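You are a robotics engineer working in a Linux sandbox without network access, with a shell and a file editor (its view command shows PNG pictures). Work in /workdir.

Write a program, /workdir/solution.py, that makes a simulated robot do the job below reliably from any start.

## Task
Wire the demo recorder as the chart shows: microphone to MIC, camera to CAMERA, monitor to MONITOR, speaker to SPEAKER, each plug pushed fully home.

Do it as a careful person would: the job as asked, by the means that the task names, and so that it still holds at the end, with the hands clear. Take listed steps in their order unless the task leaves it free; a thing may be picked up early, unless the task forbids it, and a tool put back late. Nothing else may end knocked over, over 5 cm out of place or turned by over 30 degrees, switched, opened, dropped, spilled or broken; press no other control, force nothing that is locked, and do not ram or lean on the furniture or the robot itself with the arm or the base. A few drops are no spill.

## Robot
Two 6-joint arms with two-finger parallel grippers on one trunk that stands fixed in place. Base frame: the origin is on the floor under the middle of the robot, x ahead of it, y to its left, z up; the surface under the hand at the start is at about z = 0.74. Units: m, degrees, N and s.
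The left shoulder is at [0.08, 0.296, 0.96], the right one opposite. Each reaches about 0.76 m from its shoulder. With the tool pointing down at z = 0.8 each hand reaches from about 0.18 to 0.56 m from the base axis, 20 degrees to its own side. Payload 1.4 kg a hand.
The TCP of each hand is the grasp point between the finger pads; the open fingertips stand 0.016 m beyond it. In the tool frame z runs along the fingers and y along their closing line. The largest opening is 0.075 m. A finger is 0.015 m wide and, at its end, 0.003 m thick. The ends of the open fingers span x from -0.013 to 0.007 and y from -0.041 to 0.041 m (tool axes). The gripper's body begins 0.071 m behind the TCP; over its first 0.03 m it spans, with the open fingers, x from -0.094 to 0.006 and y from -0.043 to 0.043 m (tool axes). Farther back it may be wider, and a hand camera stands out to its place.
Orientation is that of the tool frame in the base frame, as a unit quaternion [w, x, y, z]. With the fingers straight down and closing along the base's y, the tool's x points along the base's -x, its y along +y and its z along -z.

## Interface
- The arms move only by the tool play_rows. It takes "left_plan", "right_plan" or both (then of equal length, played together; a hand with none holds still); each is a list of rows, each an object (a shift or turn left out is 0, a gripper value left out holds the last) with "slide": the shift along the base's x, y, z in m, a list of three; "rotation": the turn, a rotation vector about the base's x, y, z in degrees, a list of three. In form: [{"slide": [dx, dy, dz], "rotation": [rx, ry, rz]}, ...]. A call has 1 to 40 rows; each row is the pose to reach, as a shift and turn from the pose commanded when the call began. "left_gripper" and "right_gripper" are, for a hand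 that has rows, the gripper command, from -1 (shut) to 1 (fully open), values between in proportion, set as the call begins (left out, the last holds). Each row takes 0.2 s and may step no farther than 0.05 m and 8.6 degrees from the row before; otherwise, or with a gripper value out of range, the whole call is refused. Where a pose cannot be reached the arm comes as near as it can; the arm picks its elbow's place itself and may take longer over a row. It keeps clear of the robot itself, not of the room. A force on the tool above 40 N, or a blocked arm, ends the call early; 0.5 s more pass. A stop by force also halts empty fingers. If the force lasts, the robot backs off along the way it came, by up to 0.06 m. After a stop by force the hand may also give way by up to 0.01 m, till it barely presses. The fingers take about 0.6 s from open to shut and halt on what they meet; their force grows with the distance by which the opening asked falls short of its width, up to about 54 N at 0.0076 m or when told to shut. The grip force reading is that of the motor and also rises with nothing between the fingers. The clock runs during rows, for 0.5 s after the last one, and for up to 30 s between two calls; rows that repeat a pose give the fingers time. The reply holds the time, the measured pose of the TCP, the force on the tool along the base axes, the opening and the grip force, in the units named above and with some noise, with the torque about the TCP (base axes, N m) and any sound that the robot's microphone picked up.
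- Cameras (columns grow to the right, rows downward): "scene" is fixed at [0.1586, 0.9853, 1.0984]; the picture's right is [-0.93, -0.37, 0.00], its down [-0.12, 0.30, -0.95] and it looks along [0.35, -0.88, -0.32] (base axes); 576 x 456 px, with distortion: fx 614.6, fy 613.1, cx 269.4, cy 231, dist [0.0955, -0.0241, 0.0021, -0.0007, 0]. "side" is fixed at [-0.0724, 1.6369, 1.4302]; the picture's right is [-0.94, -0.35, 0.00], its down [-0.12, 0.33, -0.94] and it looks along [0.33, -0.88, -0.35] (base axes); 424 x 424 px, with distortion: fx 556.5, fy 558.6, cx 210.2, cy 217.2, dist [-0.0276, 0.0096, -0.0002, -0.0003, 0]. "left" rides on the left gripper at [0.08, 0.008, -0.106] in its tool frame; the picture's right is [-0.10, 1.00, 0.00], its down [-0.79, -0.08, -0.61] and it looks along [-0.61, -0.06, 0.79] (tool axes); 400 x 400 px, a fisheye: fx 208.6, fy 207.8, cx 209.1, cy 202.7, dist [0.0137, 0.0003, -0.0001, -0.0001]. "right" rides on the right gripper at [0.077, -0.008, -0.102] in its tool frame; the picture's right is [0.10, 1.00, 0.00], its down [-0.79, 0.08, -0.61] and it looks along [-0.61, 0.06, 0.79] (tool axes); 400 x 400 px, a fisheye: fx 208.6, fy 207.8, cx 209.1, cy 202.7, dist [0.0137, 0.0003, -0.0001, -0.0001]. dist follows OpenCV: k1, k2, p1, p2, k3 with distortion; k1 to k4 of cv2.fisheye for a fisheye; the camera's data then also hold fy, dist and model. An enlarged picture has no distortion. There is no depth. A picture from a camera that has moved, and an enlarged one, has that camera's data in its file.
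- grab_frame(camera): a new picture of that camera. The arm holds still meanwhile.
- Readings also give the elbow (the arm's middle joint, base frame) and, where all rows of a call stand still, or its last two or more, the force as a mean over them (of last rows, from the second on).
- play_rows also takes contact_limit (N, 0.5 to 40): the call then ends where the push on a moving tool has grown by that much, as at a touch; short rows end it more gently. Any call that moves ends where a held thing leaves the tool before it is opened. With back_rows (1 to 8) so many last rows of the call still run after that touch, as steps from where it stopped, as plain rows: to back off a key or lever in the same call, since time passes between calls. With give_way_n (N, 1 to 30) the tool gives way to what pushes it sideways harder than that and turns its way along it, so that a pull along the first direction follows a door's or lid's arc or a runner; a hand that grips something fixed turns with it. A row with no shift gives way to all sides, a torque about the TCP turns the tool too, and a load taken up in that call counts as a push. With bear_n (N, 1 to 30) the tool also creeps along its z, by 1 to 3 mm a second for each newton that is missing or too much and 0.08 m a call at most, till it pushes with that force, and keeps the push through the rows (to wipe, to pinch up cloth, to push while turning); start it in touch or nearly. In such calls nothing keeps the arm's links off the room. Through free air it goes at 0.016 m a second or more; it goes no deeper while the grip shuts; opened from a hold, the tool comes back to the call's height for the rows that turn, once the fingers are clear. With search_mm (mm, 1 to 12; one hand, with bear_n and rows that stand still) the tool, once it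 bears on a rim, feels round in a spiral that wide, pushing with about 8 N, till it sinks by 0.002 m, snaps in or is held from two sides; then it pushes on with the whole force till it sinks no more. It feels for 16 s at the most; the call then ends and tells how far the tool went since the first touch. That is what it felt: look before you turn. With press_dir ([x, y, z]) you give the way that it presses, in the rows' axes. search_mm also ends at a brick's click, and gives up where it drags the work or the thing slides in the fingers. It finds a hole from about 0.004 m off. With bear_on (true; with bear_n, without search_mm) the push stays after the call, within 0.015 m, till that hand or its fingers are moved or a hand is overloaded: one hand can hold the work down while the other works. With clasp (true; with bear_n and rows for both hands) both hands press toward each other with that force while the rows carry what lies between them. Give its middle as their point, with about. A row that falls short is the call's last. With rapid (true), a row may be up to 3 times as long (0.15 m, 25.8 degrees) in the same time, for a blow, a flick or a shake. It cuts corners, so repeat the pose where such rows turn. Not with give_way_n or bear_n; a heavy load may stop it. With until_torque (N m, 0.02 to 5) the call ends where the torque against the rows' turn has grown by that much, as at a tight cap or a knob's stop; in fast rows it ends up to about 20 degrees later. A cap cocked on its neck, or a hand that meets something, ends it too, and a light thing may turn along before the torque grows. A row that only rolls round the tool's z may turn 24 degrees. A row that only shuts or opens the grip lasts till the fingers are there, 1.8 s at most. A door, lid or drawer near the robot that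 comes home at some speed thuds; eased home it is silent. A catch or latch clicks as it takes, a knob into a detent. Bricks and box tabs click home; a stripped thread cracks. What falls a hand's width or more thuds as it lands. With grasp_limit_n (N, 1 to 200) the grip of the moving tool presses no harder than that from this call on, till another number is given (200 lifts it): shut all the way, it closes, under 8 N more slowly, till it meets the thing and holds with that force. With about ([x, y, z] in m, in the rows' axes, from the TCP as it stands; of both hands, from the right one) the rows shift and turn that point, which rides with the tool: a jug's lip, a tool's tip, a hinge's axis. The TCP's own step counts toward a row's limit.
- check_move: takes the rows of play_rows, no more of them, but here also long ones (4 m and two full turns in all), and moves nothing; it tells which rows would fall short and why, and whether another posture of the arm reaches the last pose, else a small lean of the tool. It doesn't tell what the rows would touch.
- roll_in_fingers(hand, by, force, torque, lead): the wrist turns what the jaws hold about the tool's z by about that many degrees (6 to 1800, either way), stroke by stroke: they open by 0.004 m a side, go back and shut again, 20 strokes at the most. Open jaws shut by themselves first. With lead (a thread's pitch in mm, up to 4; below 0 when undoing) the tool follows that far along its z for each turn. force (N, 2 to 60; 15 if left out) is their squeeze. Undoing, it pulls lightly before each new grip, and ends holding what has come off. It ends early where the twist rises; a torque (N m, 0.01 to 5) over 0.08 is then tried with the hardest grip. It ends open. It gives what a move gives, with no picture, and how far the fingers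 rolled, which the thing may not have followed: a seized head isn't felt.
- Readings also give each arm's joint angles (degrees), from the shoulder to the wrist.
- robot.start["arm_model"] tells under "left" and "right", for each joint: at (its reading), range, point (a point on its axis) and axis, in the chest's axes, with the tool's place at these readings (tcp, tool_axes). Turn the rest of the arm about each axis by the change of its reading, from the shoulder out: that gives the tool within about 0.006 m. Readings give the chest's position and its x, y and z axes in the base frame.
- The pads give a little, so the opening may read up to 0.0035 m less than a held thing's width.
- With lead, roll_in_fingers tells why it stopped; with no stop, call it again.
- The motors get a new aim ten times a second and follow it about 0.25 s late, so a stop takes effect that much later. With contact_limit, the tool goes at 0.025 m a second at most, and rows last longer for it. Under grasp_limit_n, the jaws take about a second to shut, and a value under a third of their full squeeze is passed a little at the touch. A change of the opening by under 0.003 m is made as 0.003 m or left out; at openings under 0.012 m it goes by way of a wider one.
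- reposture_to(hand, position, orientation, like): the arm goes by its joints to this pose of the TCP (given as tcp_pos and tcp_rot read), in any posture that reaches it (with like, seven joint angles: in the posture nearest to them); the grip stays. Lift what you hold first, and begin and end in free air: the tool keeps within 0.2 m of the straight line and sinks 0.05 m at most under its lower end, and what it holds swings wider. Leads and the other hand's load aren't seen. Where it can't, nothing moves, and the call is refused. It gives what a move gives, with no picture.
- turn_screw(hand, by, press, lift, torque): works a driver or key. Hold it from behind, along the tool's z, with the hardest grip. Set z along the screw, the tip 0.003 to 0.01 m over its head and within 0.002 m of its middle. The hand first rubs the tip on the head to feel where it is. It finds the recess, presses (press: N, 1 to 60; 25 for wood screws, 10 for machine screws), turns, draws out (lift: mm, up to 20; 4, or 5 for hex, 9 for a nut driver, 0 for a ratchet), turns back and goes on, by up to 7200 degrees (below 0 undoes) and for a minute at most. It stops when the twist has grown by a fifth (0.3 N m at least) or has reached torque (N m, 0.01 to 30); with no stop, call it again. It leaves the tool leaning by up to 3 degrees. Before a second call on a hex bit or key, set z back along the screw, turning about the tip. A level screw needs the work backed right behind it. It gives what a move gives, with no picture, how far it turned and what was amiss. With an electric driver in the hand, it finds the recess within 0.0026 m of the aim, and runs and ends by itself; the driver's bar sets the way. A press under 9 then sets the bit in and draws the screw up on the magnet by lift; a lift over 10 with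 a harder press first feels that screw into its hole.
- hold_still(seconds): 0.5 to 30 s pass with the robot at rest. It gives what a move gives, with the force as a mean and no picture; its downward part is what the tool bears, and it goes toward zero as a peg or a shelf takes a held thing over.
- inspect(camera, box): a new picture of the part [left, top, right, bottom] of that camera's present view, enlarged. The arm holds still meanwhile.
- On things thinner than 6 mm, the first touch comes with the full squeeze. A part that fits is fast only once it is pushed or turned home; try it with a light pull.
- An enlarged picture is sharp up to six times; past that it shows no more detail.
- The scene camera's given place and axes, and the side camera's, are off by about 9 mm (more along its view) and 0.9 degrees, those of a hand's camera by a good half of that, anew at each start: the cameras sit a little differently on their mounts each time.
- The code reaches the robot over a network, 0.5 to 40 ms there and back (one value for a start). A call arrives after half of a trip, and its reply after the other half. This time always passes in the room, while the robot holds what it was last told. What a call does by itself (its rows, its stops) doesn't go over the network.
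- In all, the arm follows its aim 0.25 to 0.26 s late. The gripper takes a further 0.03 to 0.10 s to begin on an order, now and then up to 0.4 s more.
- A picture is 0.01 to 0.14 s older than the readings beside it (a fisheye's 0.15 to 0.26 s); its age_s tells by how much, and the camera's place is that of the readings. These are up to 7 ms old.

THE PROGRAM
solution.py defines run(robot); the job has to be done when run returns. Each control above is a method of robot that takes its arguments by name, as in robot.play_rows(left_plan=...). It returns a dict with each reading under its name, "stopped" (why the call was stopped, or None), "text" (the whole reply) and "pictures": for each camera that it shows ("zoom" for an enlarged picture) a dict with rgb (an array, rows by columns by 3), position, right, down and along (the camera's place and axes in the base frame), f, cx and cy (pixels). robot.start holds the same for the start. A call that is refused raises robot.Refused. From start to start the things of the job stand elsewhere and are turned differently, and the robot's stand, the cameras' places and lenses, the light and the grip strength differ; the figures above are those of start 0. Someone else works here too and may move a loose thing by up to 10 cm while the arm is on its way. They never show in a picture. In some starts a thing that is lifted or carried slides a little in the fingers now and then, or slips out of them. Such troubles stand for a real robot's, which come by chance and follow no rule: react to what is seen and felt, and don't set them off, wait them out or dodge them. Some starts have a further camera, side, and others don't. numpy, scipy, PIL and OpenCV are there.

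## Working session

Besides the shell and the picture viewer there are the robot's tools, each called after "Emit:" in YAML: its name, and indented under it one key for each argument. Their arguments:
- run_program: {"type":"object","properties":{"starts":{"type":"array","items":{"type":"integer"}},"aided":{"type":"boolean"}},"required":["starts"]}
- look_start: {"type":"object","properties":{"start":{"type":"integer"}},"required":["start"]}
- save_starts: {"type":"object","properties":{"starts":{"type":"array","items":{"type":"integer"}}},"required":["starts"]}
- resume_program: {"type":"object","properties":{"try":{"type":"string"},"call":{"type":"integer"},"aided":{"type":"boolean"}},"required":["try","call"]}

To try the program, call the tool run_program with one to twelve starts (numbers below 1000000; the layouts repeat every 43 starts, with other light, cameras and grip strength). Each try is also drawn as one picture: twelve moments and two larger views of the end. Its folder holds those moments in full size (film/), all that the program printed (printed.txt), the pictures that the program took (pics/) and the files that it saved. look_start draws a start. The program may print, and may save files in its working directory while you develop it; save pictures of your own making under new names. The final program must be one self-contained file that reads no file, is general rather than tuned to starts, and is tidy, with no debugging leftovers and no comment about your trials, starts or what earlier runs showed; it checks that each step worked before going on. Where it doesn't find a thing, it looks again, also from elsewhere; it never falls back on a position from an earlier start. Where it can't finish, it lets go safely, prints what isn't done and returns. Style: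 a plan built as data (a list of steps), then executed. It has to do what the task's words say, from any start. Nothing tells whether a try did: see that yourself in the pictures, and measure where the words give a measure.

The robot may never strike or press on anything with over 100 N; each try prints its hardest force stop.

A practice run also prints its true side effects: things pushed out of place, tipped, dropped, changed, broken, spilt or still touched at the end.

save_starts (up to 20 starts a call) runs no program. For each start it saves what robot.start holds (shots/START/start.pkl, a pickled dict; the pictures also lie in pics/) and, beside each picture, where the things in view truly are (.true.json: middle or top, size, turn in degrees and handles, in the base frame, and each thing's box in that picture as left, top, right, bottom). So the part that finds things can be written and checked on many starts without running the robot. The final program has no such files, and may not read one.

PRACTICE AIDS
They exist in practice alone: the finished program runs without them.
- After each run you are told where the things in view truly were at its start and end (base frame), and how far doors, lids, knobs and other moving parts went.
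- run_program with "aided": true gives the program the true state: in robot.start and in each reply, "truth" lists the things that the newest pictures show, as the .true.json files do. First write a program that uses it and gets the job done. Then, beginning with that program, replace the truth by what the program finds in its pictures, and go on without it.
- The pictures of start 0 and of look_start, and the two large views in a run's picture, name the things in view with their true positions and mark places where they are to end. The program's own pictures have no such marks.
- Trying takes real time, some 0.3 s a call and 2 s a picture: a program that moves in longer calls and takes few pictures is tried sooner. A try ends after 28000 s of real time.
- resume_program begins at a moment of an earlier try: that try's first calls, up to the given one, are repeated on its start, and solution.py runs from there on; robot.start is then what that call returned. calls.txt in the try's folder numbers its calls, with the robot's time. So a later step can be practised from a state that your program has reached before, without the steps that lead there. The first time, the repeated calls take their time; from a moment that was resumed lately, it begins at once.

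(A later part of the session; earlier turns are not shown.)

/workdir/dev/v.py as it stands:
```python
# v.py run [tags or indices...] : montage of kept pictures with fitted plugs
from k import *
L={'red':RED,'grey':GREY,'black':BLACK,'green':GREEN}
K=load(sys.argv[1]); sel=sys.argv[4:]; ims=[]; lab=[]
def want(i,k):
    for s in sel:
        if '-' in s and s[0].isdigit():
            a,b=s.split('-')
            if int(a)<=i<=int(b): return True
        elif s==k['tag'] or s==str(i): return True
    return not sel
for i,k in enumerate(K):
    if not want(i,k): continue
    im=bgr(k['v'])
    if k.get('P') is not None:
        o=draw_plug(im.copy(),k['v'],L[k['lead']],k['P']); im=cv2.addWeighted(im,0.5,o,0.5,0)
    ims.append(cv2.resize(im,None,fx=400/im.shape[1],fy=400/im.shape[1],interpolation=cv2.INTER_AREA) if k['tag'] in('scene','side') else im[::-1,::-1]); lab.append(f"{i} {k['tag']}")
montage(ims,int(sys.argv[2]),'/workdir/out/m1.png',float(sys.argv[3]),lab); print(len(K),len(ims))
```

Emit:
run_program:
  starts: [0,1,2]

```text
start 0: the program crashed; ended at 605 s after 473 calls; force stops 1, the hardest at 47 N; side effects: dr grey lead is still touched; picture: runs/020_start0/film.png
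truly, at the start (base frame, m): red microphone lead middle [0.521, 0.453, 0.744]; red microphone plug middle [0.376, 0.438, 0.747], turned 86.0 degrees; red microphone plug middle [0.663, 0.417, 0.747], turned -94.0 degrees; grey video lead middle [0.442, 0.537, 0.743]; grey video plug middle [0.312, 0.5, 0.746], turned 95.0 degrees; grey video plug middle [0.578, 0.524, 0.746], turned -85.0 degrees; black video lead middle [0.49, -0.385, 0.743]; black video plug middle [0.354, -0.389, 0.746], turned 102.0 degrees; black video plug middle [0.615, -0.332, 0.746], turned -78.0 degrees; green speaker lead middle [0.576, -0.308, 0.743]; green speaker plug middle [0.447, -0.268, 0.746], turned 83.0 degrees; green speaker plug middle [0.716, -0.303, 0.746], turned -97.0 degrees; wiring chart middle [0.717, 0.096, 0.873], turned -96.0 degrees
truly, at the end (base frame, m): red microphone lead middle [0.367, 0.254, 0.762]; red microphone plug middle [0.444, 0.169, 0.78], turned -91.0 degrees; red microphone plug middle [0.443, 0.34, 0.78], turned -89.0 degrees; grey video lead middle [0.368, 0.221, 0.815]; grey video plug middle [0.431, 0.116, 0.782], turned -99.0 degrees; grey video plug middle [0.389, 0.309, 0.764], turned -79.0 degrees; black video lead middle [0.49, -0.385, 0.743]; black video plug middle [0.354, -0.389, 0.746], turned 102.0 degrees; black video plug middle [0.615, -0.332, 0.746], turned -78.0 degrees; green speaker lead middle [0.576, -0.308, 0.743]; green speaker plug middle [0.447, -0.268, 0.746], turned 83.0 degrees; green speaker plug middle [0.716, -0.303, 0.746], turned -97.0 degrees; wiring chart middle [0.717, 0.096, 0.873], turned -96.0 degrees
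Not done: grey plug in camera: the left arm was stopped: out of reach
Traceback (most recent call last):
  File "solution.py", line 1307, in run
    try: _run(robot)
         ~~~~^^^^^^^
  File "solution.py", line 1216, in run
    job.park(job.arms[name])
    ~~~~~~~~^^^^^^^^^^^^^^^^
  File "solution.py", line 1248, in g
    r = f(*a, **k)
  File "solution.py", line 1203, in park
    arm.travel(grip_pose(-0.1, 0.4 * arm.side, 0.18, 0, -25), opening=FULL_OPENING)
    ~~~~~~~~~~^^^^^^^^^^^^^^^^^^^^^^^^^^^^^^^^^^^^^^^^^^^^^^^^^^^^^^^^^^^^^^^^^^^^^
  File "solution.py", line 1248, in g
    r = f(*a, **k)
  File "solution.py", line 694, in travel
    return self.drive(path, **options)
           ~~~~~~~~~~^^^^^^^^^^^^^^^^^
  File "solution.py", line 624, in drive
    self.follow(self.led(path), **options)
    ~~~~~~~~~~~^^^^^^^^^^^^^^^^^^^^^^^^^^^
  File "solution.py", line 609, in follow
    raise Trouble(f"the {self.name} arm was stopped: {reply['stopped'] or 'out of reach'}")
<run_path>.Trouble: the left arm was stopped: stopped in row 10 (left hand): the force on the tool passed its limit at 47 N (the readings are from after the stop); the commanded pose is now the measured one

start 1: the program ran to its end; ended at 495 s after 312 calls; force stops 0; side effects: none; picture: runs/020_start1/film.png
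truly, at the start (base frame, m): red microphone lead middle [0.579, 0.354, 0.744]; red microphone plug middle [0.433, 0.368, 0.747], turned 74.0 degrees; red microphone plug middle [0.71, 0.29, 0.747], turned -106.0 degrees; grey video lead middle [0.497, 0.518, 0.743]; grey video plug middle [0.361, 0.517, 0.746], turned 80.0 degrees; grey video plug middle [0.624, 0.469, 0.746], turned -100.0 degrees; black video lead middle [0.449, -0.433, 0.743]; black video plug middle [0.314, -0.442, 0.746], turned 105.0 degrees; black video plug middle [0.572, -0.375, 0.746], turned -75.0 degrees; green speaker lead middle [0.538, -0.357, 0.743]; green speaker plug middle [0.414, -0.306, 0.746], turned 76.0 degrees; green speaker plug middle [0.678, -0.373, 0.746], turned -104.0 degrees
truly, at the end (base frame, m): red microphone lead middle [0.367, 0.204, 0.768]; red microphone plug middle [0.444, 0.119, 0.78], turned -90.0 degrees; red microphone plug middle [0.444, 0.29, 0.78], turned -90.0 degrees; grey video lead middle [0.251, 0.07, 0.697]; grey video plug middle [0.229, 0.077, 0.566], turned 160.0 degrees; grey video plug middle [0.352, 0.054, 0.751], turned -81.0 degrees; black video lead middle [0.449, -0.433, 0.743]; black video plug middle [0.314, -0.442, 0.746], turned 105.0 degrees; black video plug middle [0.572, -0.375, 0.746], turned -75.0 degrees; green speaker lead middle [0.538, -0.357, 0.743]; green speaker plug middle [0.414, -0.306, 0.746], turned 76.0 degrees; green speaker plug middle [0.678, -0.373, 0.746], turned -104.0 degrees
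Not done: grey plug in CAMERA: the fingers did not get the plug

start 2: the program crashed; ended at 511 s after 387 calls; force stops 0; side effects: none; picture: runs/020_start2/film.png
truly, at the start (base frame, m): red microphone lead middle [0.525, 0.353, 0.744]; red microphone plug middle [0.38, 0.37, 0.747], turned 73.0 degrees; red microphone plug middle [0.655, 0.286, 0.747], turned -107.0 degrees; grey video lead middle [0.501, 0.519, 0.743]; grey video plug middle [0.366, 0.501, 0.746], turned 87.0 degrees; grey video plug middle [0.633, 0.487, 0.746], turned -93.0 degrees; black video lead middle [0.447, -0.442, 0.743]; black video plug middle [0.317, -0.403, 0.746], turned 84.0 degrees; black video plug middle [0.583, -0.431, 0.746], turned -96.0 degrees; green speaker lead middle [0.483, -0.351, 0.743]; green speaker plug middle [0.348, -0.322, 0.746], turned 89.0 degrees; green speaker plug middle [0.62, -0.329, 0.746], turned -91.0 degrees
truly, at the end (base frame, m): red microphone lead middle [0.368, 0.202, 0.767]; red microphone plug middle [0.444, 0.119, 0.78], turned -90.0 degrees; red microphone plug middle [0.444, 0.29, 0.78], turned -90.0 degrees; grey video lead middle [0.28, 0.122, 0.743]; grey video plug middle [0.372, 0.065, 0.746], turned -104.0 degrees; grey video plug middle [0.307, 0.236, 0.746], turned -11.0 degrees; black video lead middle [0.447, -0.442, 0.743]; black video plug middle [0.317, -0.403, 0.746], turned 84.0 degrees; black video plug middle [0.583, -0.431, 0.746], turned -96.0 degrees; green speaker lead middle [0.483, -0.351, 0.743]; green speaker plug middle [0.348, -0.322, 0.746], turned 89.0 degrees; green speaker plug middle [0.62, -0.329, 0.746], turned -91.0 degrees; wiring chart middle [0.74, -0.012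, 0.873], turned -92.0 degrees
Not done: grey plug in CAMERA: the left arm was stopped: out of reach
Traceback (most recent call last):
  File "solution.py", line 1307, in run
    try: _run(robot)
         ~~~~^^^^^^^
  File "solution.py", line 1216, in run
    job.park(job.arms[name])
    ~~~~~~~~^^^^^^^^^^^^^^^^
  File "solution.py", line 1248, in g
    r = f(*a, **k)
  File "solution.py", line 1203, in park
    arm.travel(grip_pose(-0.1, 0.4 * arm.side, 0.18, 0, -25), opening=FULL_OPENING)
    ~~~~~~~~~~^^^^^^^^^^^^^^^^^^^^^^^^^^^^^^^^^^^^^^^^^^^^^^^^^^^^^^^^^^^^^^^^^^^^^
  File "solution.py", line 1248, in g
    r = f(*a, **k)
  File "solution.py", line 694, in travel
    return self.drive(path, **options)
           ~~~~~~~~~~^^^^^^^^^^^^^^^^^
  File "solution.py", line 624, in drive
    self.follow(self.led(path), **options)
    ~~~~~~~~~~~^^^^^^^^^^^^^^^^^^^^^^^^^^^
  File "solution.py", line 609, in follow
    raise Trouble(f"the {self.name} arm was stopped: {reply['stopped'] or 'out of reach'}")
<run_path>.Trouble: the left arm was stopped: out of reach
```

```bash
cd /workdir; cut -c1-170 runs/020_start0/trace.txt | grep -v "plugs_in_sight (" | sed -n '12,150p'
```

```text
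  18 calibrated left row (441.7 75.3 747.6 | -1.4 -0.8 0.8)
  20   reg#8 plugs_in_sight False [0. 0. 0. 0. 0. 0.]
  20   spot#9 [('0.87', '-62 353 180'), ('0.57', '-40 353 0')]
  21  plug (-61.3 353.3 6.9 | 176.3 2.2 0.6)
  24   fit#12 take (-63.3 351.3 6.9 | 175.9 2.4 0.6) q 0.97 rel (1.8 2.1 0.0 | -0.4 0.2 -0.0)
  27  took at (-61.3 353.3 4.4 | -3.7 24.0 0.0) held (-0.9 0.0 2.9 | -179.9 24.5 0.2) w 13.6
  31  laid (-131.5 220.8 65.9 | 118.7 23.4 0.5)
  33   spot#13 [('0.96', '-137 217 -90'), ('0.93', '-18 396 30'), ('0.71', '-37 384 -150'), ('0.61', '-139 239 100')]
  35  plug (-136.8 218.5 7.8 | -87.4 2.1 -0.0)
  38   fit#18 take (-136.2 219.5 7.9 | -88.4 1.5 -0.1) q 0.93 rel (-1.0 0.7 0.1 | -1.0 -0.6 0.0)
  41  took at (-137.1 224.5 6.4 | -87.4 0.0 0.0) held (5.2 -0.0 0.9 | 0.0 0.4 0.1) w 13.4
  43   reg [ 1.6  1.  -0.4  0.1 -0.1  0.1] (-90.0 85.1 39.0 | 0.1 -0.1 0.6)
  44   fit#19 check_hold (-83.5 84.9 40.3 | -0.2 -0.7 0.7) q 0.87 rel (1.3 -0.2 0.4 | -0.3 -1.0 0.0)
  46   reg [-0.9 -1.7 -0.1 -0.   0.  -0.2] (-66.7 80.3 38.7 | -0.8 -0.4 -0.2)
  48   reg [ 0.2  0.1  0.5 -0.   0.  -0.1] (-55.7 82.8 41.4 | -0.1 -0.3 -0.1)
  49   fit#20 check_hold (-49.2 82.7 42.6 | 0.3 -1.8 -0.1) q 0.86 rel (1.3 -0.1 0.3 | 0.4 -1.9 -0.1)
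  51   enter (4.9 84.3 40.7 | 0.3 -0.6 -0.3) 7 rows F 4 read [ 5.9 85.4 41.7] f [-5.6  1.1 -0.8] w 13.4
  53   feed (9.0 84.2 40.5 | 0.4 -0.3 -0.3) 2 rows F 4 read [10.3 85.6 41.6] f [-7.  1.  1.] w 13.4
  55   feed (11.6 84.3 40.1 | -0.1 -0.3 -0.4) 2 rows F 4 read [12.8 85.7 41.2] f [-8.2  1.2  1.1] w 13.4
  57   feed (13.9 83.8 40.5 | -0.0 -0.4 -0.1) 2 rows F 4 read [15.1 85.6 41.4] f [-8.9  0.9  1.3] w 13.4
  59   feed (15.7 84.2 40.7 | 0.1 -0.3 -0.1) 2 rows F 4 read [16.9 85.8 41.6] f [-9.1  1.1  1. ] w 13.4
  61   feed (15.5 84.4 40.6 | -0.1 0.0 0.1) 2 rows F 4 read [17.2 85.9 41.4] f [-9.7  0.8  3.4] w 13.4
  63   feed (16.7 84.1 40.7 | -0.2 -0.0 -0.1) 2 rows F 7 read [19.3 86.4 42.3] f [-13.3   0.2   4.7] w 13.4
  65   feed (17.0 84.3 40.4 | -0.5 0.2 0.1) 2 rows F 7 read [19.3 87.  42. ] f [-13.2  -0.6   2.8] w 13.4
  67   feed (17.6 84.4 40.1 | 0.2 0.0 -0.3) 12 rows F 10 read [21.1 87.4 42.7] f [-14.    0.7   2.1] w 13.4
  69   feed (17.9 84.1 40.4 | -0.1 -0.1 -0.2) 2 rows F 13 read [22.1 87.8 43.3] f [-18.5   1.    1.6] w 13.4
  71   feed (21.7 84.2 40.3 | -0.1 -0.2 -0.1) 2 rows F 16 read [26.5 88.1 44. ] f [-17.5   0.3  -0.5] w 13.4
  73   feed (24.8 84.3 40.5 | 0.1 -0.7 -0.2) 2 rows F 16 read [29.7 88.4 44.4] f [-18.7   0.3  -1.2] w 13.4
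  74    [play_rows] heard: snap
  75   feed (28.2 84.1 40.8 | -0.1 -0.6 -0.6) 2 rows F 16 read [33.1 87.9 44.2] f [-21.1   1.6   0.7] w 13.4
  77   insert (28.2 84.0 40.6 | -0.1 -0.4 -0.6) 
  79 DONE MIC
  79 == step microphone
  81   spot#21 [('0.96', '-124 251 90'), ('0.59', '-125 229 -90')]
  82  plug (-124.0 250.5 7.3 | 89.2 0.6 0.2)
  85   fit#24 take (-124.4 248.6 7.4 | 89.1 0.1 0.2) q 0.94 rel (-1.9 0.4 0.1 | -0.1 -0.6 0.0)
  88  took at (-124.1 244.5 6.4 | 89.2 0.0 0.0) held (6.1 -0.0 0.8 | 0.0 0.3 0.4) w 13.9
  90   reg [ 0.6 -0.1  0.3  0.1  0.  -0.1] (-93.8 252.6 40.0 | -0.7 0.5 -1.1)
  91   fit#25 check_hold (-86.6 252.5 40.8 | -0.6 -0.6 -0.8) q 0.82 rel (1.1 -0.1 0.1 | 0.1 -1.4 -0.1)
  93   reg [-0.5  1.8 -0.2 -0.1  0.   0.1] (-64.8 258.9 38.6 | 0.7 -0.6 -0.2)
  95   reg [ 0.3  0.  -0.   0.   0.   0. ] (-56.7 254.7 40.1 | 0.2 -0.3 -0.1)
  96   fit#26 check_hold (-50.3 254.7 41.4 | 0.5 -0.6 0.3) q 0.79 rel (0.3 0.0 0.5 | 0.2 -0.5 0.0)
  98   enter (4.6 254.9 40.7 | 0.1 -0.6 0.2) 7 rows F 4 read [  6.4 254.4  41.5] f [-5.2  0.2 -2.1] w 13.9
 100   feed (10.1 255.1 40.6 | -0.2 -0.3 0.1) 2 rows F 4 read [ 12.  253.7  41.5] f [-8.5  0.2 -0.3] w 13.9
 102   feed (14.5 255.2 40.6 | -0.2 -0.5 -0.1) 2 rows F 4 read [ 16.4 254.2  41.4] f [-8.1  0.1 -0.3] w 13.9
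 104   feed (16.3 255.2 40.2 | -0.2 -0.1 -0.2) 2 rows F 4 read [ 18.3 254.1  41.2] f [-9.6 -0.1  2.3] w 13.9
 106   feed (16.6 255.1 40.5 | -0.2 0.3 -0.2) 2 rows F 4 read [ 18.5 254.1  41. ] f [-10.1   0.6   3.1] w 13.9
 108   feed (18.1 254.7 40.9 | -0.0 0.1 0.0) 2 rows F 7 read [ 20.8 253.5  42.2] f [-12.6   0.8   3.6] w 13.9
 110   feed (18.4 254.8 40.8 | -0.0 0.1 0.0) 2 rows F 7 read [ 21.2 253.6  42.1] f [-13.6   1.    3.3] w 13.9
 112   feed (20.8 255.2 40.4 | 0.1 -0.1 -0.0) 12 rows F 10 read [ 24.5 253.7  42.8] f [-14.7   1.3   2.4] w 13.9
 114   feed (23.6 255.2 40.3 | 0.1 0.0 0.1) 12 rows F 10 read [ 27.4 253.6  42.6] f [-13.8   1.   -0.4] w 13.9
 116   feed (25.5 255.2 40.4 | -0.0 -0.0 0.1) 12 rows F 10 read [ 29.1 253.2  42.9] f [-15.2   1.1  -0.2] w 13.9
 117    [play_rows] heard: snap
 118   feed (27.4 255.3 40.3 | 0.1 -0.2 -0.0) 12 rows F 10 read [ 31.2 253.3  42.7] f [-14.1  -0.1   0.6] w 13.9
 120   insert (27.3 255.1 40.5 | 0.1 -0.1 0.0) 
 122 DONE microphone
 122 == step CAMERA
 124   spot#27 [('0.78', '-137 418 180'), ('0.74', '125 439 0'), ('0.42', '-115 417 0')]
 126  plug (-138.5 416.7 4.8 | -175.0 -0.1 0.1)
 129   fit#32 take (-137.3 415.1 4.7 | -175.1 -0.7 0.3) q 0.99 rel (-1.1 1.7 -0.1 | -0.1 -0.5 0.2)
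 132  took at (-138.5 416.7 4.4 | 5.0 24.0 -0.0) held (0.2 0.0 2.0 | -180.0 24.7 0.0) w 20.0
 136  laid (-134.3 321.1 66.4 | 131.3 23.5 0.9)
 138   spot#33 [('0.96', '-41 479 30'), ('0.96', '-133 316 -70'), ('0.52', '-59 466 -140'), ('0.48', '-138 338 100')]
 140  plug (-133.8 318.6 5.7 | -68.5 -0.2 1.7)
 142   reg#38 take False [ 0.  0.  0. -0. -0.  0.]
 143   fit#39 take (-133.8 318.4 5.7 | -68.8 -1.1 1.6) q 0.91 rel (0.2 -0.1 -0.1 | -0.2 -1.0 -0.2)
 146  took at (-136.0 324.2 6.4 | -68.5 0.0 0.0) held (6.6 -0.0 -0.4 | 0.0 -0.4 -0.2) w 20.2
 149   reg [ 1.1  0.8 -0.2 -0.  -0.   0.1] (-71.1 30.9 41.5 | 0.1 0.7 0.7)
 150   fit#40 check_hold (-62.4 30.9 41.2 | -0.5 -1.4 0.7) q 0.85 rel (2.1 0.0 0.1 | -0.6 -1.7 0.2)
 152   reg [-1.2 -1.6 -0.2  0.   0.1 -0.3] (-44.7 21.8 42.8 | -0.8 -0.2 0.1)
 154   reg [-0.2 -0.3  0.  -0.   0.   0. ] (-38.6 29.0 39.9 | 0.0 0.7 0.4)
 155   fit#41 check_hold (-34.0 29.0 39.8 | 0.7 -4.9 0.3) q 0.73 rel (-2.0 0.0 0.4 | 0.7 -5.2 0.2)
 157   enter (0.9 28.3 40.4 | 0.2 0.3 0.1) 7 rows F 4 read [ 2.4 29.5 40.9] f [-8.6  2.8  1.1] w 20.2
 159   enter (1.0 28.3 40.5 | 0.2 0.3 0.1) 7 rows F 4 read [ 2.6 29.5 41. ] f [-9.6  2.3  2.4] w 20.1
 161   enter (1.4 28.0 40.3 | 0.3 -0.1 -0.5) 36 rows F 4 read [ 2.5 29.6 40.8] f [-5.  -1.2  4.1] w 20.1
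 163   enter (1.2 28.3 40.2 | 0.2 0.3 -0.1) 7 rows F 4 read [ 2.9 29.7 40.9] f [-10.8   1.4   2.6] w 20.1
 165   enter (1.4 27.9 40.2 | 0.3 -0.2 -0.4) 36 rows F 4 read [ 3.  29.8 41.6] f [-2.  -2.5  0. ] w 20.1
 167   enter (1.5 28.1 39.9 | -0.2 0.6 -0.0) 7 rows F 4 read [ 3.2 30.  40.9] f [-8.   0.4  2.6] w 20.1
 169   feed (1.6 28.1 39.9 | -0.2 0.7 0.1) 2 rows F 4 read [ 3.5 30.3 40.9] f [-10.7   1.7   2.8] w 20.0
 171   feed (2.1 27.9 40.2 | -0.2 0.4 0.0) 2 rows F 7 read [ 4.4 30.6 41.4] f [-9.3 -0.7  4.5] w 20.0
 173   feed (3.0 28.2 40.1 | -0.1 0.3 0.1) 12 rows F 10 read [ 6.8 31.3 42.2] f [-14.6   2.4   1.8] w 20.0
 175   feed (3.4 28.0 40.0 | -0.0 0.2 0.1) 2 rows F 13 read [ 8.2 31.9 43. ] f [-17.    4.    1.4] w 20.0
 176    [play_rows] heard: snap
 177   feed (7.8 28.2 40.4 | 0.1 -0.4 -0.3) 2 rows F 16 read [13.4 32.1 43.7] f [-18.3   1.3  -0.9] w 20.0
 179   insert (7.9 28.0 40.1 | 0.1 -0.4 -0.3) 
 181 DONE CAMERA
 181 == step camera
 183   spot#42 [('0.95', '-143 199 100'), ('0.55', '-211 135 -90'), ('0.47', '-136 178 -70'), ('0.45', '-150 220 110')]
 185  plug (-143.8 198.6 5.7 | 102.7 0.8 -0.9)
 188   fit#47 take (-144.6 197.7 5.7 | 102.5 0.1 -1.0) q 0.94 rel (-0.8 0.9 -0.1 | -0.2 -0.7 -0.1)
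 191  took at (-142.5 192.8 6.4 | 95.7 0.0 0.0) held (5.5 0.0 -0.6 | 0.0 0.5 0.4) w 20.4
 193   reg [ 0.  -0.5  0.2  0.  -0.  -0.1] (-76.0 165.3 38.4 | -0.3 0.1 -0.4)
 194   fit#48 check_hold (-68.3 165.2 38.1 | -0.3 -1.2 0.0) q 0.57 rel (2.2 -0.0 0.3 | 0.0 -1.8 -0.0)
 196   reg [-0.1 -0.5 -0.2 -0.   0.1 -0. ] (-42.4 164.4 40.6 | -0.1 -0.7 -0.6)
 198   reg [ 0.3 -0.   0.2  0.1  0.   0. ] (-34.2 166.8 41.8 | 0.0 -0.8 -0.4)
 199   fit#49 check_hold (-25.8 166.7 41.4 | 0.5 -1.4 -0.2) q 0.87 rel (2.8 -0.1 0.1 | 0.4 -1.2 -0.3)
 201   enter (-0.3 165.8 40.2 | -0.0 0.1 0.0) 7 rows F 4 read [  1.4 166.8  40.9] f [-9.2  0.5  2.4] w 20.1
 203   enter (-0.0 165.9 40.2 | -0.0 0.4 0.0) 7 rows F 4 read [  1.5 166.8  40.8] f [-10.1   0.4   1.6] w 20.1
 205   enter (0.2 165.8 40.1 | 0.2 0.0 -0.2) 36 rows F 4 read [  1.9 167.4  41. ] f [-9.5  0.4  1.7] w 20.0
 207   enter (0.2 165.7 40.0 | -0.1 0.2 0.0) 7 rows F 4 read [  1.7 167.1  40.8] f [-10.    0.6   2.6] w 20.0
 209   enter (0.6 165.7 39.9 | 0.1 0.2 -0.3) 36 rows F 4 read [  1.9 166.6  41.6] f [ 1.1 -0.9 -0.1] w 20.0
 211   enter (0.3 166.1 40.2 | -0.1 0.1 -0.2) 7 rows F 4 read [  1.9 167.4  41. ] f [-9.1 -0.2  3.3] w 20.0
 213   enter (1.3 166.4 40.1 | 0.1 -0.4 0.0) 36 rows F 4 read [  2.4 167.2  41.6] f [ 0.7 -2.  -1.2] w 20.0
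 213 !! connect/insert/enter the plug did not find the socket
 215   insert (1.2 166.2 40.1 | 0.2 -0.3 -0.1) 
 217   feed (1.0 166.1 40.3 | 0.2 -0.7 -0.1) 2 rows F -4 read [ -1.1 165.2  39.9] f [10.3 -1.5 -3.9] w 20.0
 219   feed (-48.6 172.9 19.4 | 0.2 9.6 1.3) 2 rows F -7 read [-50.2 171.4  19.1] f [ 1.7 -0.2 -0.3] w 20.0
 220 !! connect/insert the plug did not snap home
 220  recover w 20.0
 226   spot#51 [('0.94', '-80 179 40'), ('0.47', '-211 -15 100'), ('0.46', '-218 89 30'), ('0.46', '-94 162 -120')]
 229  plug (-80.2 178.9 5.5 | 42.9 3.2 0.2)
 232   fit#58 take (-80.0 180.3 5.5 | 43.3 3.4 0.5) q 0.95 rel (1.1 0.9 -0.0 | 0.4 0.2 0.2)
 235  took at (-84.5 174.8 6.4 | 42.9 0.0 0.0) held (7.2 -0.0 -0.6 | -0.0 0.2 -0.9) w 20.7
 237   reg [-0.  -0.6  0.4  0.   0.  -0.1] (-73.2 165.9 41.9 | 0.3 0.0 0.1)
 238   fit#59 check_hold (-66.1 166.0 41.5 | -0.2 -1.5 -0.3) q 0.54 rel (-0.0 0.1 0.2 | -0.5 -1.7 0.5)
 240   reg [ 0.  -1.  -0.4 -0.1 -0.  -0.1] (-44.8 165.7 39.8 | -0.3 -0.5 1.4)
 242   reg [ 0.8  0.4  0.4  0.2 -0.   0.1] (-35.0 165.3 40.9 | -0.1 -0.4 0.8)
 243   fit#60 check_hold (-24.9 164.8 40.8 | 0.6 0.2 1.1) q 0.84 rel (2.9 -0.5 0.4 | 0.6 0.5 1.3)
 245   enter (0.6 166.2 42.7 | 0.2 -0.1 -0.0) 7 rows F 4 read [  2.6 166.8  43.7] f [-9.5  0.2  2.2] w 20.4
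 247   enter (2.4 165.8 40.8 | -0.0 0.3 0.0) 7 rows F 4 read [  4.3 166.8  42. ] f [-9.4 -0.4  0.7] w 20.4
 249   feed (2.7 165.9 40.6 | -0.1 0.3 -0.1) 2 rows F 4 read [  4.7 166.8  42. ] f [-9.4 -0.6  1.1] w 20.4
 251   feed (3.4 166.3 40.8 | -0.0 0.2 0.0) 2 rows F 7 read [  6.3 168.1  42.6] f [-12.6  -0.5   2.2] w 20.4
 253   feed (3.2 166.0 40.8 | -0.1 0.2 0.0) 12 rows F 10 read [  7.4 168.1  43.2] f [-16.    0.6   3.6] w 20.2
 255   feed (3.5 166.1 40.9 | -0.1 0.3 -0.0) 2 rows F 13 read [  8.3 168.5  44. ] f [-17.4   0.1   0.9] w 20.2
 257   feed (3.5 166.1 40.9 | -0.1 0.3 0.0) 2 rows F 16 read [  9.1 168.9  44.5] f [-21.4  -0.2   0.3] w 20.2
 259   feed (3.7 166.4 41.0 | -0.1 0.3 -0.0) 12 rows F 19 read [ 10.2 169.2  45.1] f [-24.8  -0.1   2.8] w 20.2
 260    [play_rows] stopped in row 4 (left hand): the arm was blocked; the commanded pose is now the measured one
 260 !! connect/insert/feed/push the left arm was stopped: stopped in row 4 (left hand): the arm was blocked; the commanded pose is now the measured one
 262   insert (3.4 165.9 40.9 | 0.4 0.2 -0.4) 
 264   feed (3.4 166.0 41.1 | -0.2 -0.7 -0.1) 2 rows F -4 read [  2.5 165.3  41.2] f [ 5.9 -1.5 -0.9] w 20.2
 266   feed (-38.4 174.4 23.0 | 0.2 8.3 1.9) 2 rows F -7 read [-39.2 173.6  22.5] f [ 1.8  0.6 -0.4] w 20.1
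 267 !! connect/insert the plug did not snap home
 267  recover w 20.1
 274   spot#62 [('0.95', '-76 179 30'), ('0.46', '-94 166 -140'), ('0.44', '-217 96 30'), ('0.42', '-213 -11 100')]
 277  plug (-77.3 179.2 5.6 | 34.2 2.1 0.1)
 280   fit#69 take (-76.8 180.1 5.6 | 34.5 2.1 0.2) q 0.94 rel (0.9 0.5 -0.0 | 0.2 0.0 0.1)
 283  took at (-82.2 175.9 6.4 | 34.2 0.0 0.0) held (4.6 -0.0 -0.8 | -0.0 0.9 -1.6) w 20.2
 285   reg [ 0.  -0.9  1.1 -0.  -0.1 -0.1] (-70.0 164.6 42.2 | -0.5 -0.7 1.3)
 286   fit#70 check_hold (-67.3 165.0 40.8 | -0.6 4.3 0.4) q 0.72 rel (-1.9 0.4 -0.7 | -0.1 4.1 0.8)
```

View /workdir/runs/020_start0/film.png

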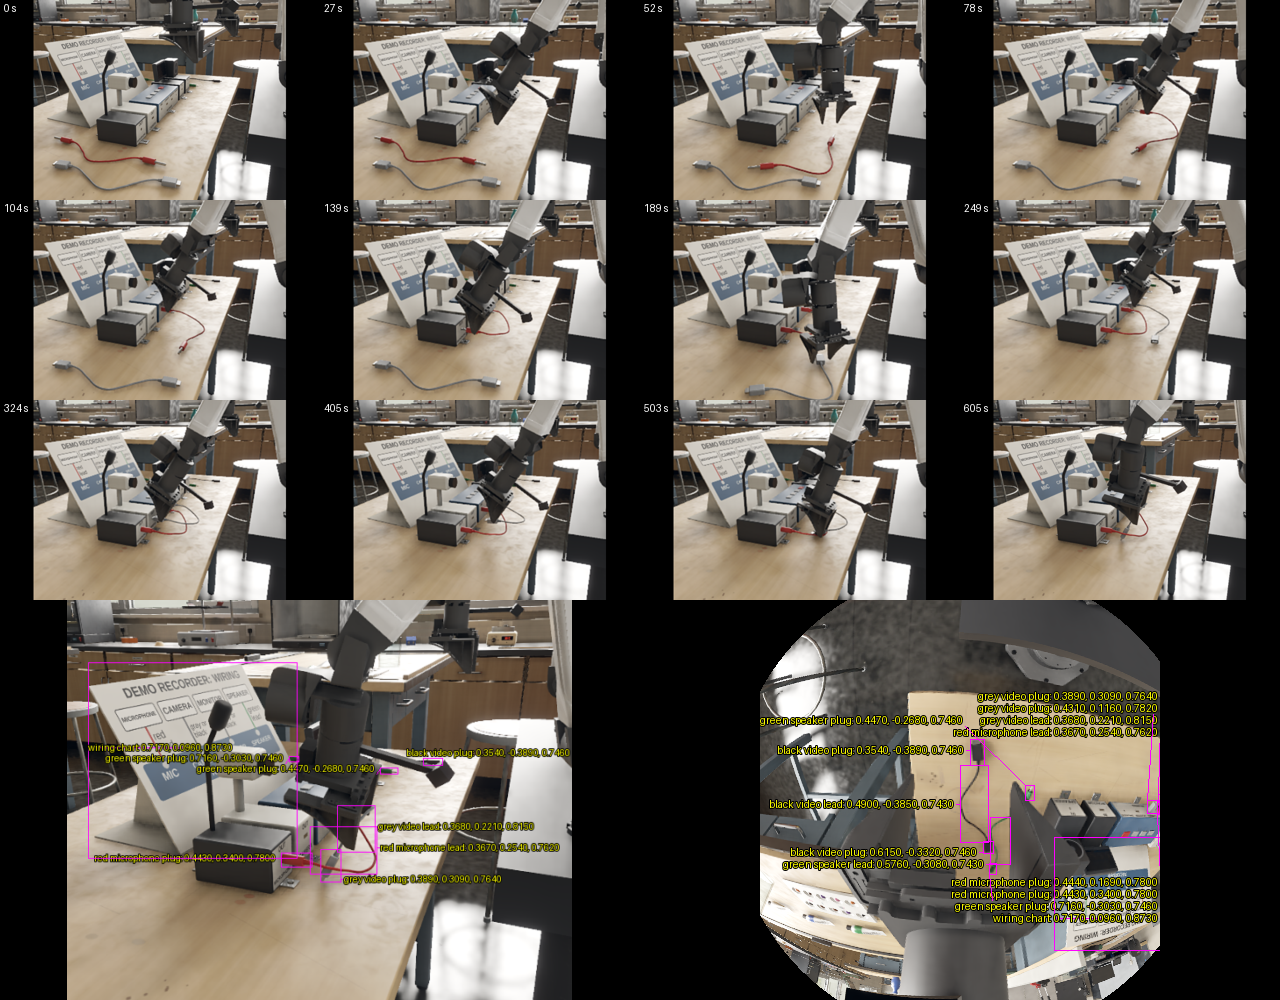

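```bash
cd /workdir; cut -c1-150 runs/020_start0/trace.txt | grep -v "plugs_in_sight (" | grep -v " reg \[" | sed -n '133,260p' | sed 's/ rows//; s/read \[[^]]*\]//'; cd dev; python3 v.py 020_start0 4 0.85 28 32 39 40 41 43 47 48 49 50 58 60
```

```text
 283  took at (-82.2 175.9 6.4 | 34.2 0.0 0.0) held (4.6 -0.0 -0.8 | -0.0 0.9 -1.6) w 20.2
 286   fit#70 check_hold (-67.3 165.0 40.8 | -0.6 4.3 0.4) q 0.72 rel (-1.9 0.4 -0.7 | -0.1 4.1 0.8)
 291   fit#71 check_hold (-31.3 166.7 39.1 | -0.0 4.5 0.7) q 0.79 rel (-1.0 -0.0 -0.1 | -0.3 4.8 0.4)
 293   enter (1.9 165.3 42.4 | -0.2 0.1 -0.1) 7 F 4  f [-9.7 -0.9  1.9] w 20.0
 295   feed (3.2 165.8 42.2 | -0.2 0.1 -0.0) 2 F 4  f [-11.3   0.6   4.1] w 20.0
 297   feed (3.0 165.8 42.0 | 0.2 0.4 -0.1) 2 F 4  f [-13.    1.    7.1] w 20.0
 299   feed (2.9 165.8 41.8 | 0.2 0.4 -0.1) 2 F 7  f [-15.6   0.5   5.1] w 20.0
 301   feed (3.4 166.2 42.3 | 0.0 0.6 0.0) 12 F 10  f [-18.3  -0.5   4.8] w 20.0
 303   feed (3.5 166.0 42.0 | -0.1 0.6 -0.0) 2 F 13  f [-14.6  -0.3   6.4] w 20.0
 305   feed (3.9 166.0 42.0 | -0.1 0.3 -0.1) 2 F 16  f [-16.1  -1.3   5.4] w 20.0
 307   feed (4.3 165.8 42.1 | -0.1 0.2 -0.1) 12 F 19  f [-28.5   1.3   5.3] w 20.0
 308    [play_rows] stopped in row 4 (left hand): the arm was blocked; the commanded pose is now the measured one
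 308 !! connect/insert/feed/push the left arm was stopped: stopped in row 4 (left hand): the arm was blocked; the commanded pose is now the measured o
 310   insert (4.7 165.9 41.9 | 0.1 0.3 -0.2) 
 312   feed (4.4 166.1 42.3 | 0.0 -0.7 -0.4) 2 F -4  f [ 7.1 -1.2 -0.3] w 20.0
 314   feed (4.5 165.9 42.1 | 0.0 -0.6 -0.2) 2 F -7  f [3.2 1.1 0.7] w 20.0
 316   feed (4.5 165.8 42.0 | 0.3 -0.3 -0.1) 12 F -10  f [ 7.   0.7 -0.6] w 20.0
 318   feed (1.4 166.1 42.6 | -2.3 -0.3 -0.7) 2 F -13  f [13.7  0.1  1.1] w 20.0
 320   feed (4.4 165.8 42.0 | 1.6 -1.0 0.0) 2 F -13  f [15.3  2.2 -0.9] w 20.0
 322   reg#72 grip_under_load False [ 0.  0.  0. -0. -0. -0.]
 322 !! connect/insert/feed/feel the panel is out of sight
 322  recover w 20.0
 329   spot#74 [('0.93', '-78 173 30'), ('0.46', '-96 160 -140'), ('0.43', '-217 88 30'), ('0.41', '-61 187 40')]
 331  plug (-78.6 173.9 5.6 | 34.7 2.9 0.4)
 334   fit#79 take (-78.0 175.2 5.5 | 34.8 3.2 0.5) q 0.94 rel (1.3 0.7 -0.0 | 0.1 0.3 0.0)
 337  took at (-83.6 170.5 6.4 | 34.7 0.0 0.0) held (5.8 -0.0 -0.7 | -0.0 0.7 -1.5) w 20.2
 340   fit#80 check_hold (-65.3 163.9 39.8 | -0.3 5.2 -0.6) q 0.77 rel (0.7 0.2 -0.1 | 0.2 4.6 -0.3)
 345   fit#81 check_hold (-28.9 166.7 40.9 | 0.5 5.1 0.3) q 0.86 rel (0.7 -0.0 -0.2 | 0.5 5.3 0.1)
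 347   enter (2.8 165.6 42.0 | 0.2 0.0 0.2) 7 F 4  f [-9.7  0.7  3.9] w 20.2
 349   feed (3.8 165.7 41.7 | 0.1 0.2 0.3) 2 F 4  f [-12.2  -0.2   5.8] w 20.2
 351   feed (4.0 165.6 42.0 | 0.0 0.1 0.3) 2 F 7  f [-15.7   0.3   5.8] w 20.2
 353   feed (4.9 165.7 42.0 | -0.1 0.3 -0.1) 12 F 10  f [-19.    0.6   6.5] w 20.2
 355   feed (5.0 165.5 42.0 | 0.0 0.4 -0.1) 2 F 13  f [-20.2  -0.2   5.1] w 20.2
 357   feed (5.0 165.6 42.1 | 0.0 0.2 -0.1) 2 F 16  f [-22.    0.2   5.9] w 20.2
 359   feed (5.9 165.9 41.9 | 0.0 0.3 0.0) 12 F 19  f [-28.4   1.    5. ] w 20.2
 360    [play_rows] stopped in row 4 (left hand): the arm was blocked; the commanded pose is now the measured one
 360 !! connect/insert/feed/push the left arm was stopped: stopped in row 4 (left hand): the arm was blocked; the commanded pose is now the measured o
 362   insert (5.8 166.0 41.7 | -0.0 0.1 -0.0) 
 364   feed (5.9 165.9 41.9 | -0.0 -0.5 -0.2) 2 F -4  f [5.3 0.  0. ] w 20.2
 366   feed (5.8 166.0 42.0 | 0.1 -1.0 -0.2) 2 F -7  f [ 7.5 -1.2  3.4] w 20.2
 368   feed (5.9 165.6 41.6 | 0.1 -0.2 -0.1) 12 F -10  f [5.8 1.3 1.7] w 20.1
 370   feed (3.0 165.7 42.5 | -2.1 -0.4 -0.6) 2 F -13  f [11.5 -0.5  4.2] w 20.1
 372   feed (5.5 166.0 41.8 | 1.9 -0.4 0.2) 2 F -13  f [10.9  0.8  0.8] w 20.1
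 374   feed (-80.7 179.1 4.8 | -0.4 15.0 2.5) 2 F -16  f [ 4.8 -0.8  1.1] w 20.2
 375 !! connect/insert the plug did not snap home
 375  recover w 20.2
 381   spot#83 [('0.93', '-89 177 40'), ('0.44', '-106 163 -140')]
 382  plug (-89.2 176.5 5.5 | 35.7 5.8 1.7)
 385   fit#86 take (-88.2 178.9 5.4 | 35.7 6.2 1.9) q 0.95 rel (2.2 1.4 0.0 | 0.0 0.4 0.2)
 388  took at (-94.0 173.0 6.4 | 35.7 0.0 0.0) held (5.3 0.0 -0.5 | 0.0 0.1 0.3) w 20.6
 391   fit#87 check_hold (-67.4 165.5 40.7 | -0.3 6.6 0.6) q 0.74 rel (-1.5 -0.2 -0.5 | -0.1 6.5 1.1)
 396   fit#88 check_hold (-29.2 165.8 41.3 | -0.4 -2.1 -0.0) q 0.81 rel (-0.6 0.2 0.2 | -0.4 -2.1 0.1)
 398   enter (2.0 165.1 41.2 | 0.0 -0.2 -0.1) 7 F 4  f [-8.   0.3  2.1] w 20.5
 400   feed (2.3 165.3 41.1 | 0.1 -0.2 -0.1) 2 F 4  f [-10.7  -0.3   2.9] w 20.4
 402   feed (4.0 166.0 41.1 | 0.1 -0.6 -0.0) 2 F 7  f [-12.4   0.2   1.6] w 20.4
 404   feed (3.9 166.0 40.9 | -0.0 -0.3 0.1) 2 F 7  f [-14.2   0.    3.5] w 20.4
 406   feed (4.0 166.0 40.7 | -0.1 0.0 0.1) 12 F 10  f [-17.8   0.6   3.2] w 20.4
 408   feed (4.2 166.0 41.0 | -0.1 0.1 0.0) 2 F 13  f [-19.4  -0.1   3.6] w 20.4
 410   feed (4.0 165.8 41.1 | -0.1 0.1 -0.1) 2 F 16  f [-21.9   0.8   2.7] w 20.4
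 412   feed (4.1 165.9 40.6 | -0.0 0.2 -0.0) 12 F 19  f [-26.3   0.1   4.2] w 20.4
 413    [play_rows] stopped in row 4 (left hand): the arm was blocked; the commanded pose is now the measured one
 413 !! connect/insert/feed/push the left arm was stopped: stopped in row 4 (left hand): the arm was blocked; the commanded pose is now the measured o
 415   insert (4.0 166.1 41.2 | -0.0 0.2 -0.1) 
 417   feed (4.0 165.9 40.9 | 0.0 -0.6 -0.2) 2 F -4  f [ 6.  -0.4 -0.7] w 20.4
 419   feed (-39.8 173.2 22.1 | 0.1 8.7 1.7) 2 F -7  f [ 0.1  1.1 -0.5] w 20.4
 420 !! connect/insert the plug did not snap home
 420  recover w 20.4
 427   spot#90 [('0.95', '-78 175 20'), ('0.48', '-98 165 -150'), ('0.44', '-217 95 30'), ('0.43', '-213 -13 100')]
 430  plug (-79.1 176.0 5.6 | 25.4 1.5 -0.2)
 433   fit#97 take (-79.6 176.4 5.6 | 25.5 1.6 -0.3) q 0.96 rel (-0.2 0.6 -0.0 | 0.1 0.1 -0.1)
 436  took at (-84.6 173.4 6.4 | 25.4 0.0 0.0) held (7.7 -0.0 -0.9 | -0.0 0.8 -2.1) w 20.4
 439   fit#98 check_hold (-66.5 164.4 38.4 | -0.5 2.1 -0.3) q 0.78 rel (0.2 0.0 -1.1 | 0.3 1.7 0.5)
 444   fit#99 check_hold (-30.0 165.9 39.1 | 1.1 4.2 0.5) q 0.87 rel (-0.4 -0.1 -0.6 | 1.0 4.1 0.5)
 446   enter (2.6 165.7 42.4 | 0.2 -0.2 -0.0) 7 F 4  f [-10.2   0.3   2.9] w 20.2
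 448   feed (3.6 165.8 42.9 | -0.1 0.1 0.0) 2 F 4  f [-11.7   0.8   6.1] w 20.2
 450   feed (3.6 165.8 42.8 | -0.0 0.1 0.0) 2 F 7  f [-16.    0.9   6.8] w 20.2
 452   feed (4.7 165.9 42.4 | 0.0 0.3 -0.1) 12 F 10  f [-17.5   0.    5.2] w 20.2
 454   feed (4.8 165.8 42.7 | -0.0 0.4 -0.1) 2 F 13  f [-22.1   0.7   4.8] w 20.2
 456   feed (5.7 165.9 42.5 | -0.1 0.1 -0.1) 2 F 16  f [-25.6   0.    5.8] w 20.2
 458   feed (5.9 166.1 42.5 | -0.0 0.2 -0.1) 12 F 19  f [-29.2   0.9   5.4] w 20.2
 459    [play_rows] stopped in row 4 (left hand): the arm was blocked; the commanded pose is now the measured one
 459 !! connect/insert/feed/push the left arm was stopped: stopped in row 4 (left hand): the arm was blocked; the commanded pose is now the measured o
 461   insert (5.6 165.7 42.4 | -0.1 0.4 -0.1) 
 463   feed (5.5 165.8 42.6 | -0.0 -0.8 -0.2) 2 F -4  f [3.9 0.2 3.9] w 20.2
 465   feed (5.5 166.0 42.6 | 0.0 -0.7 -0.1) 2 F -7  f [3.8 0.4 1.2] w 20.2
 467   feed (5.5 165.7 42.3 | 0.1 -0.6 0.0) 12 F -10  f [6.8 0.7 1.9] w 20.2
 469   feed (5.9 166.1 42.3 | -0.1 -0.5 0.1) 2 F -13  f [11.5 -2.5  5.1] w 20.2
 470    [play_rows] left hand out of reach, approached as far as the arm can: row 1 (row 1: the arm would meet the robot's body; short by 0.008 m and 
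 470 !! connect/insert/feed/push the left arm was stopped: out of reach
 470  recover w 20.2
 472    [play_rows] left hand out of reach, approached as far as the arm can: row 1 (row 1: the arm would meet the robot's body; short by 0.019 m and 
 472 !! connect/recover/go the left arm was stopped: out of reach
 473    [play_rows] stopped in row 10 (left hand): the force on the tool passed its limit at 47 N (the readings are from after the stop); the commande
 473 !! park/travel the left arm was stopped: stopped in row 10 (left hand): the force on the tool passed its limit at 47 N (the readings are from aft
Traceback (most recent call last):
  File "solution.py", line 1307, in run
    try: _run(robot)
         ~~~~^^^^^^^
  File "solution.py", line 1216, in run
    job.park(job.arms[name])
    ~~~~~~~~^^^^^^^^^^^^^^^^
  File "solution.py", line 1248, in g
    r = f(*a, **k)
  File "solution.py", line 1203, in park
    arm.travel(grip_pose(-0.1, 0.4 * arm.side, 0.18, 0, -25), opening=FULL_OPENING)
    ~~~~~~~~~~^^^^^^^^^^^^^^^^^^^^^^^^^^^^^^^^^^^^^^^^^^^^^^^^^^^^^^^^^^^^^^^^^^^^^
  File "solution.py", line 1248, in g
    r = f(*a, **k)
  File "solution.py", line 694, in travel
    return self.drive(path, **options)
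           ~~~~~~~~~~^^^^^^^^^^^^^^^^^
  File "solution.py", line 624, in drive
    self.follow(self.led(path), **options)
    ~~~~~~~~~~~^^^^^^^^^^^^^^^^^^^^^^^^^^^
  File "solution.py", line 609, in follow
    raise Trouble(f"the {self.name} arm was stopped: {reply['stopped'] or 'out of reach'}")
<run_path>.Trouble: the left arm was stopped: stopped in row 10 (left hand): the force on the tool passed its limit at 47 N (the readings are from aft
 473 real 886 s cpu 37 s
101 12
```

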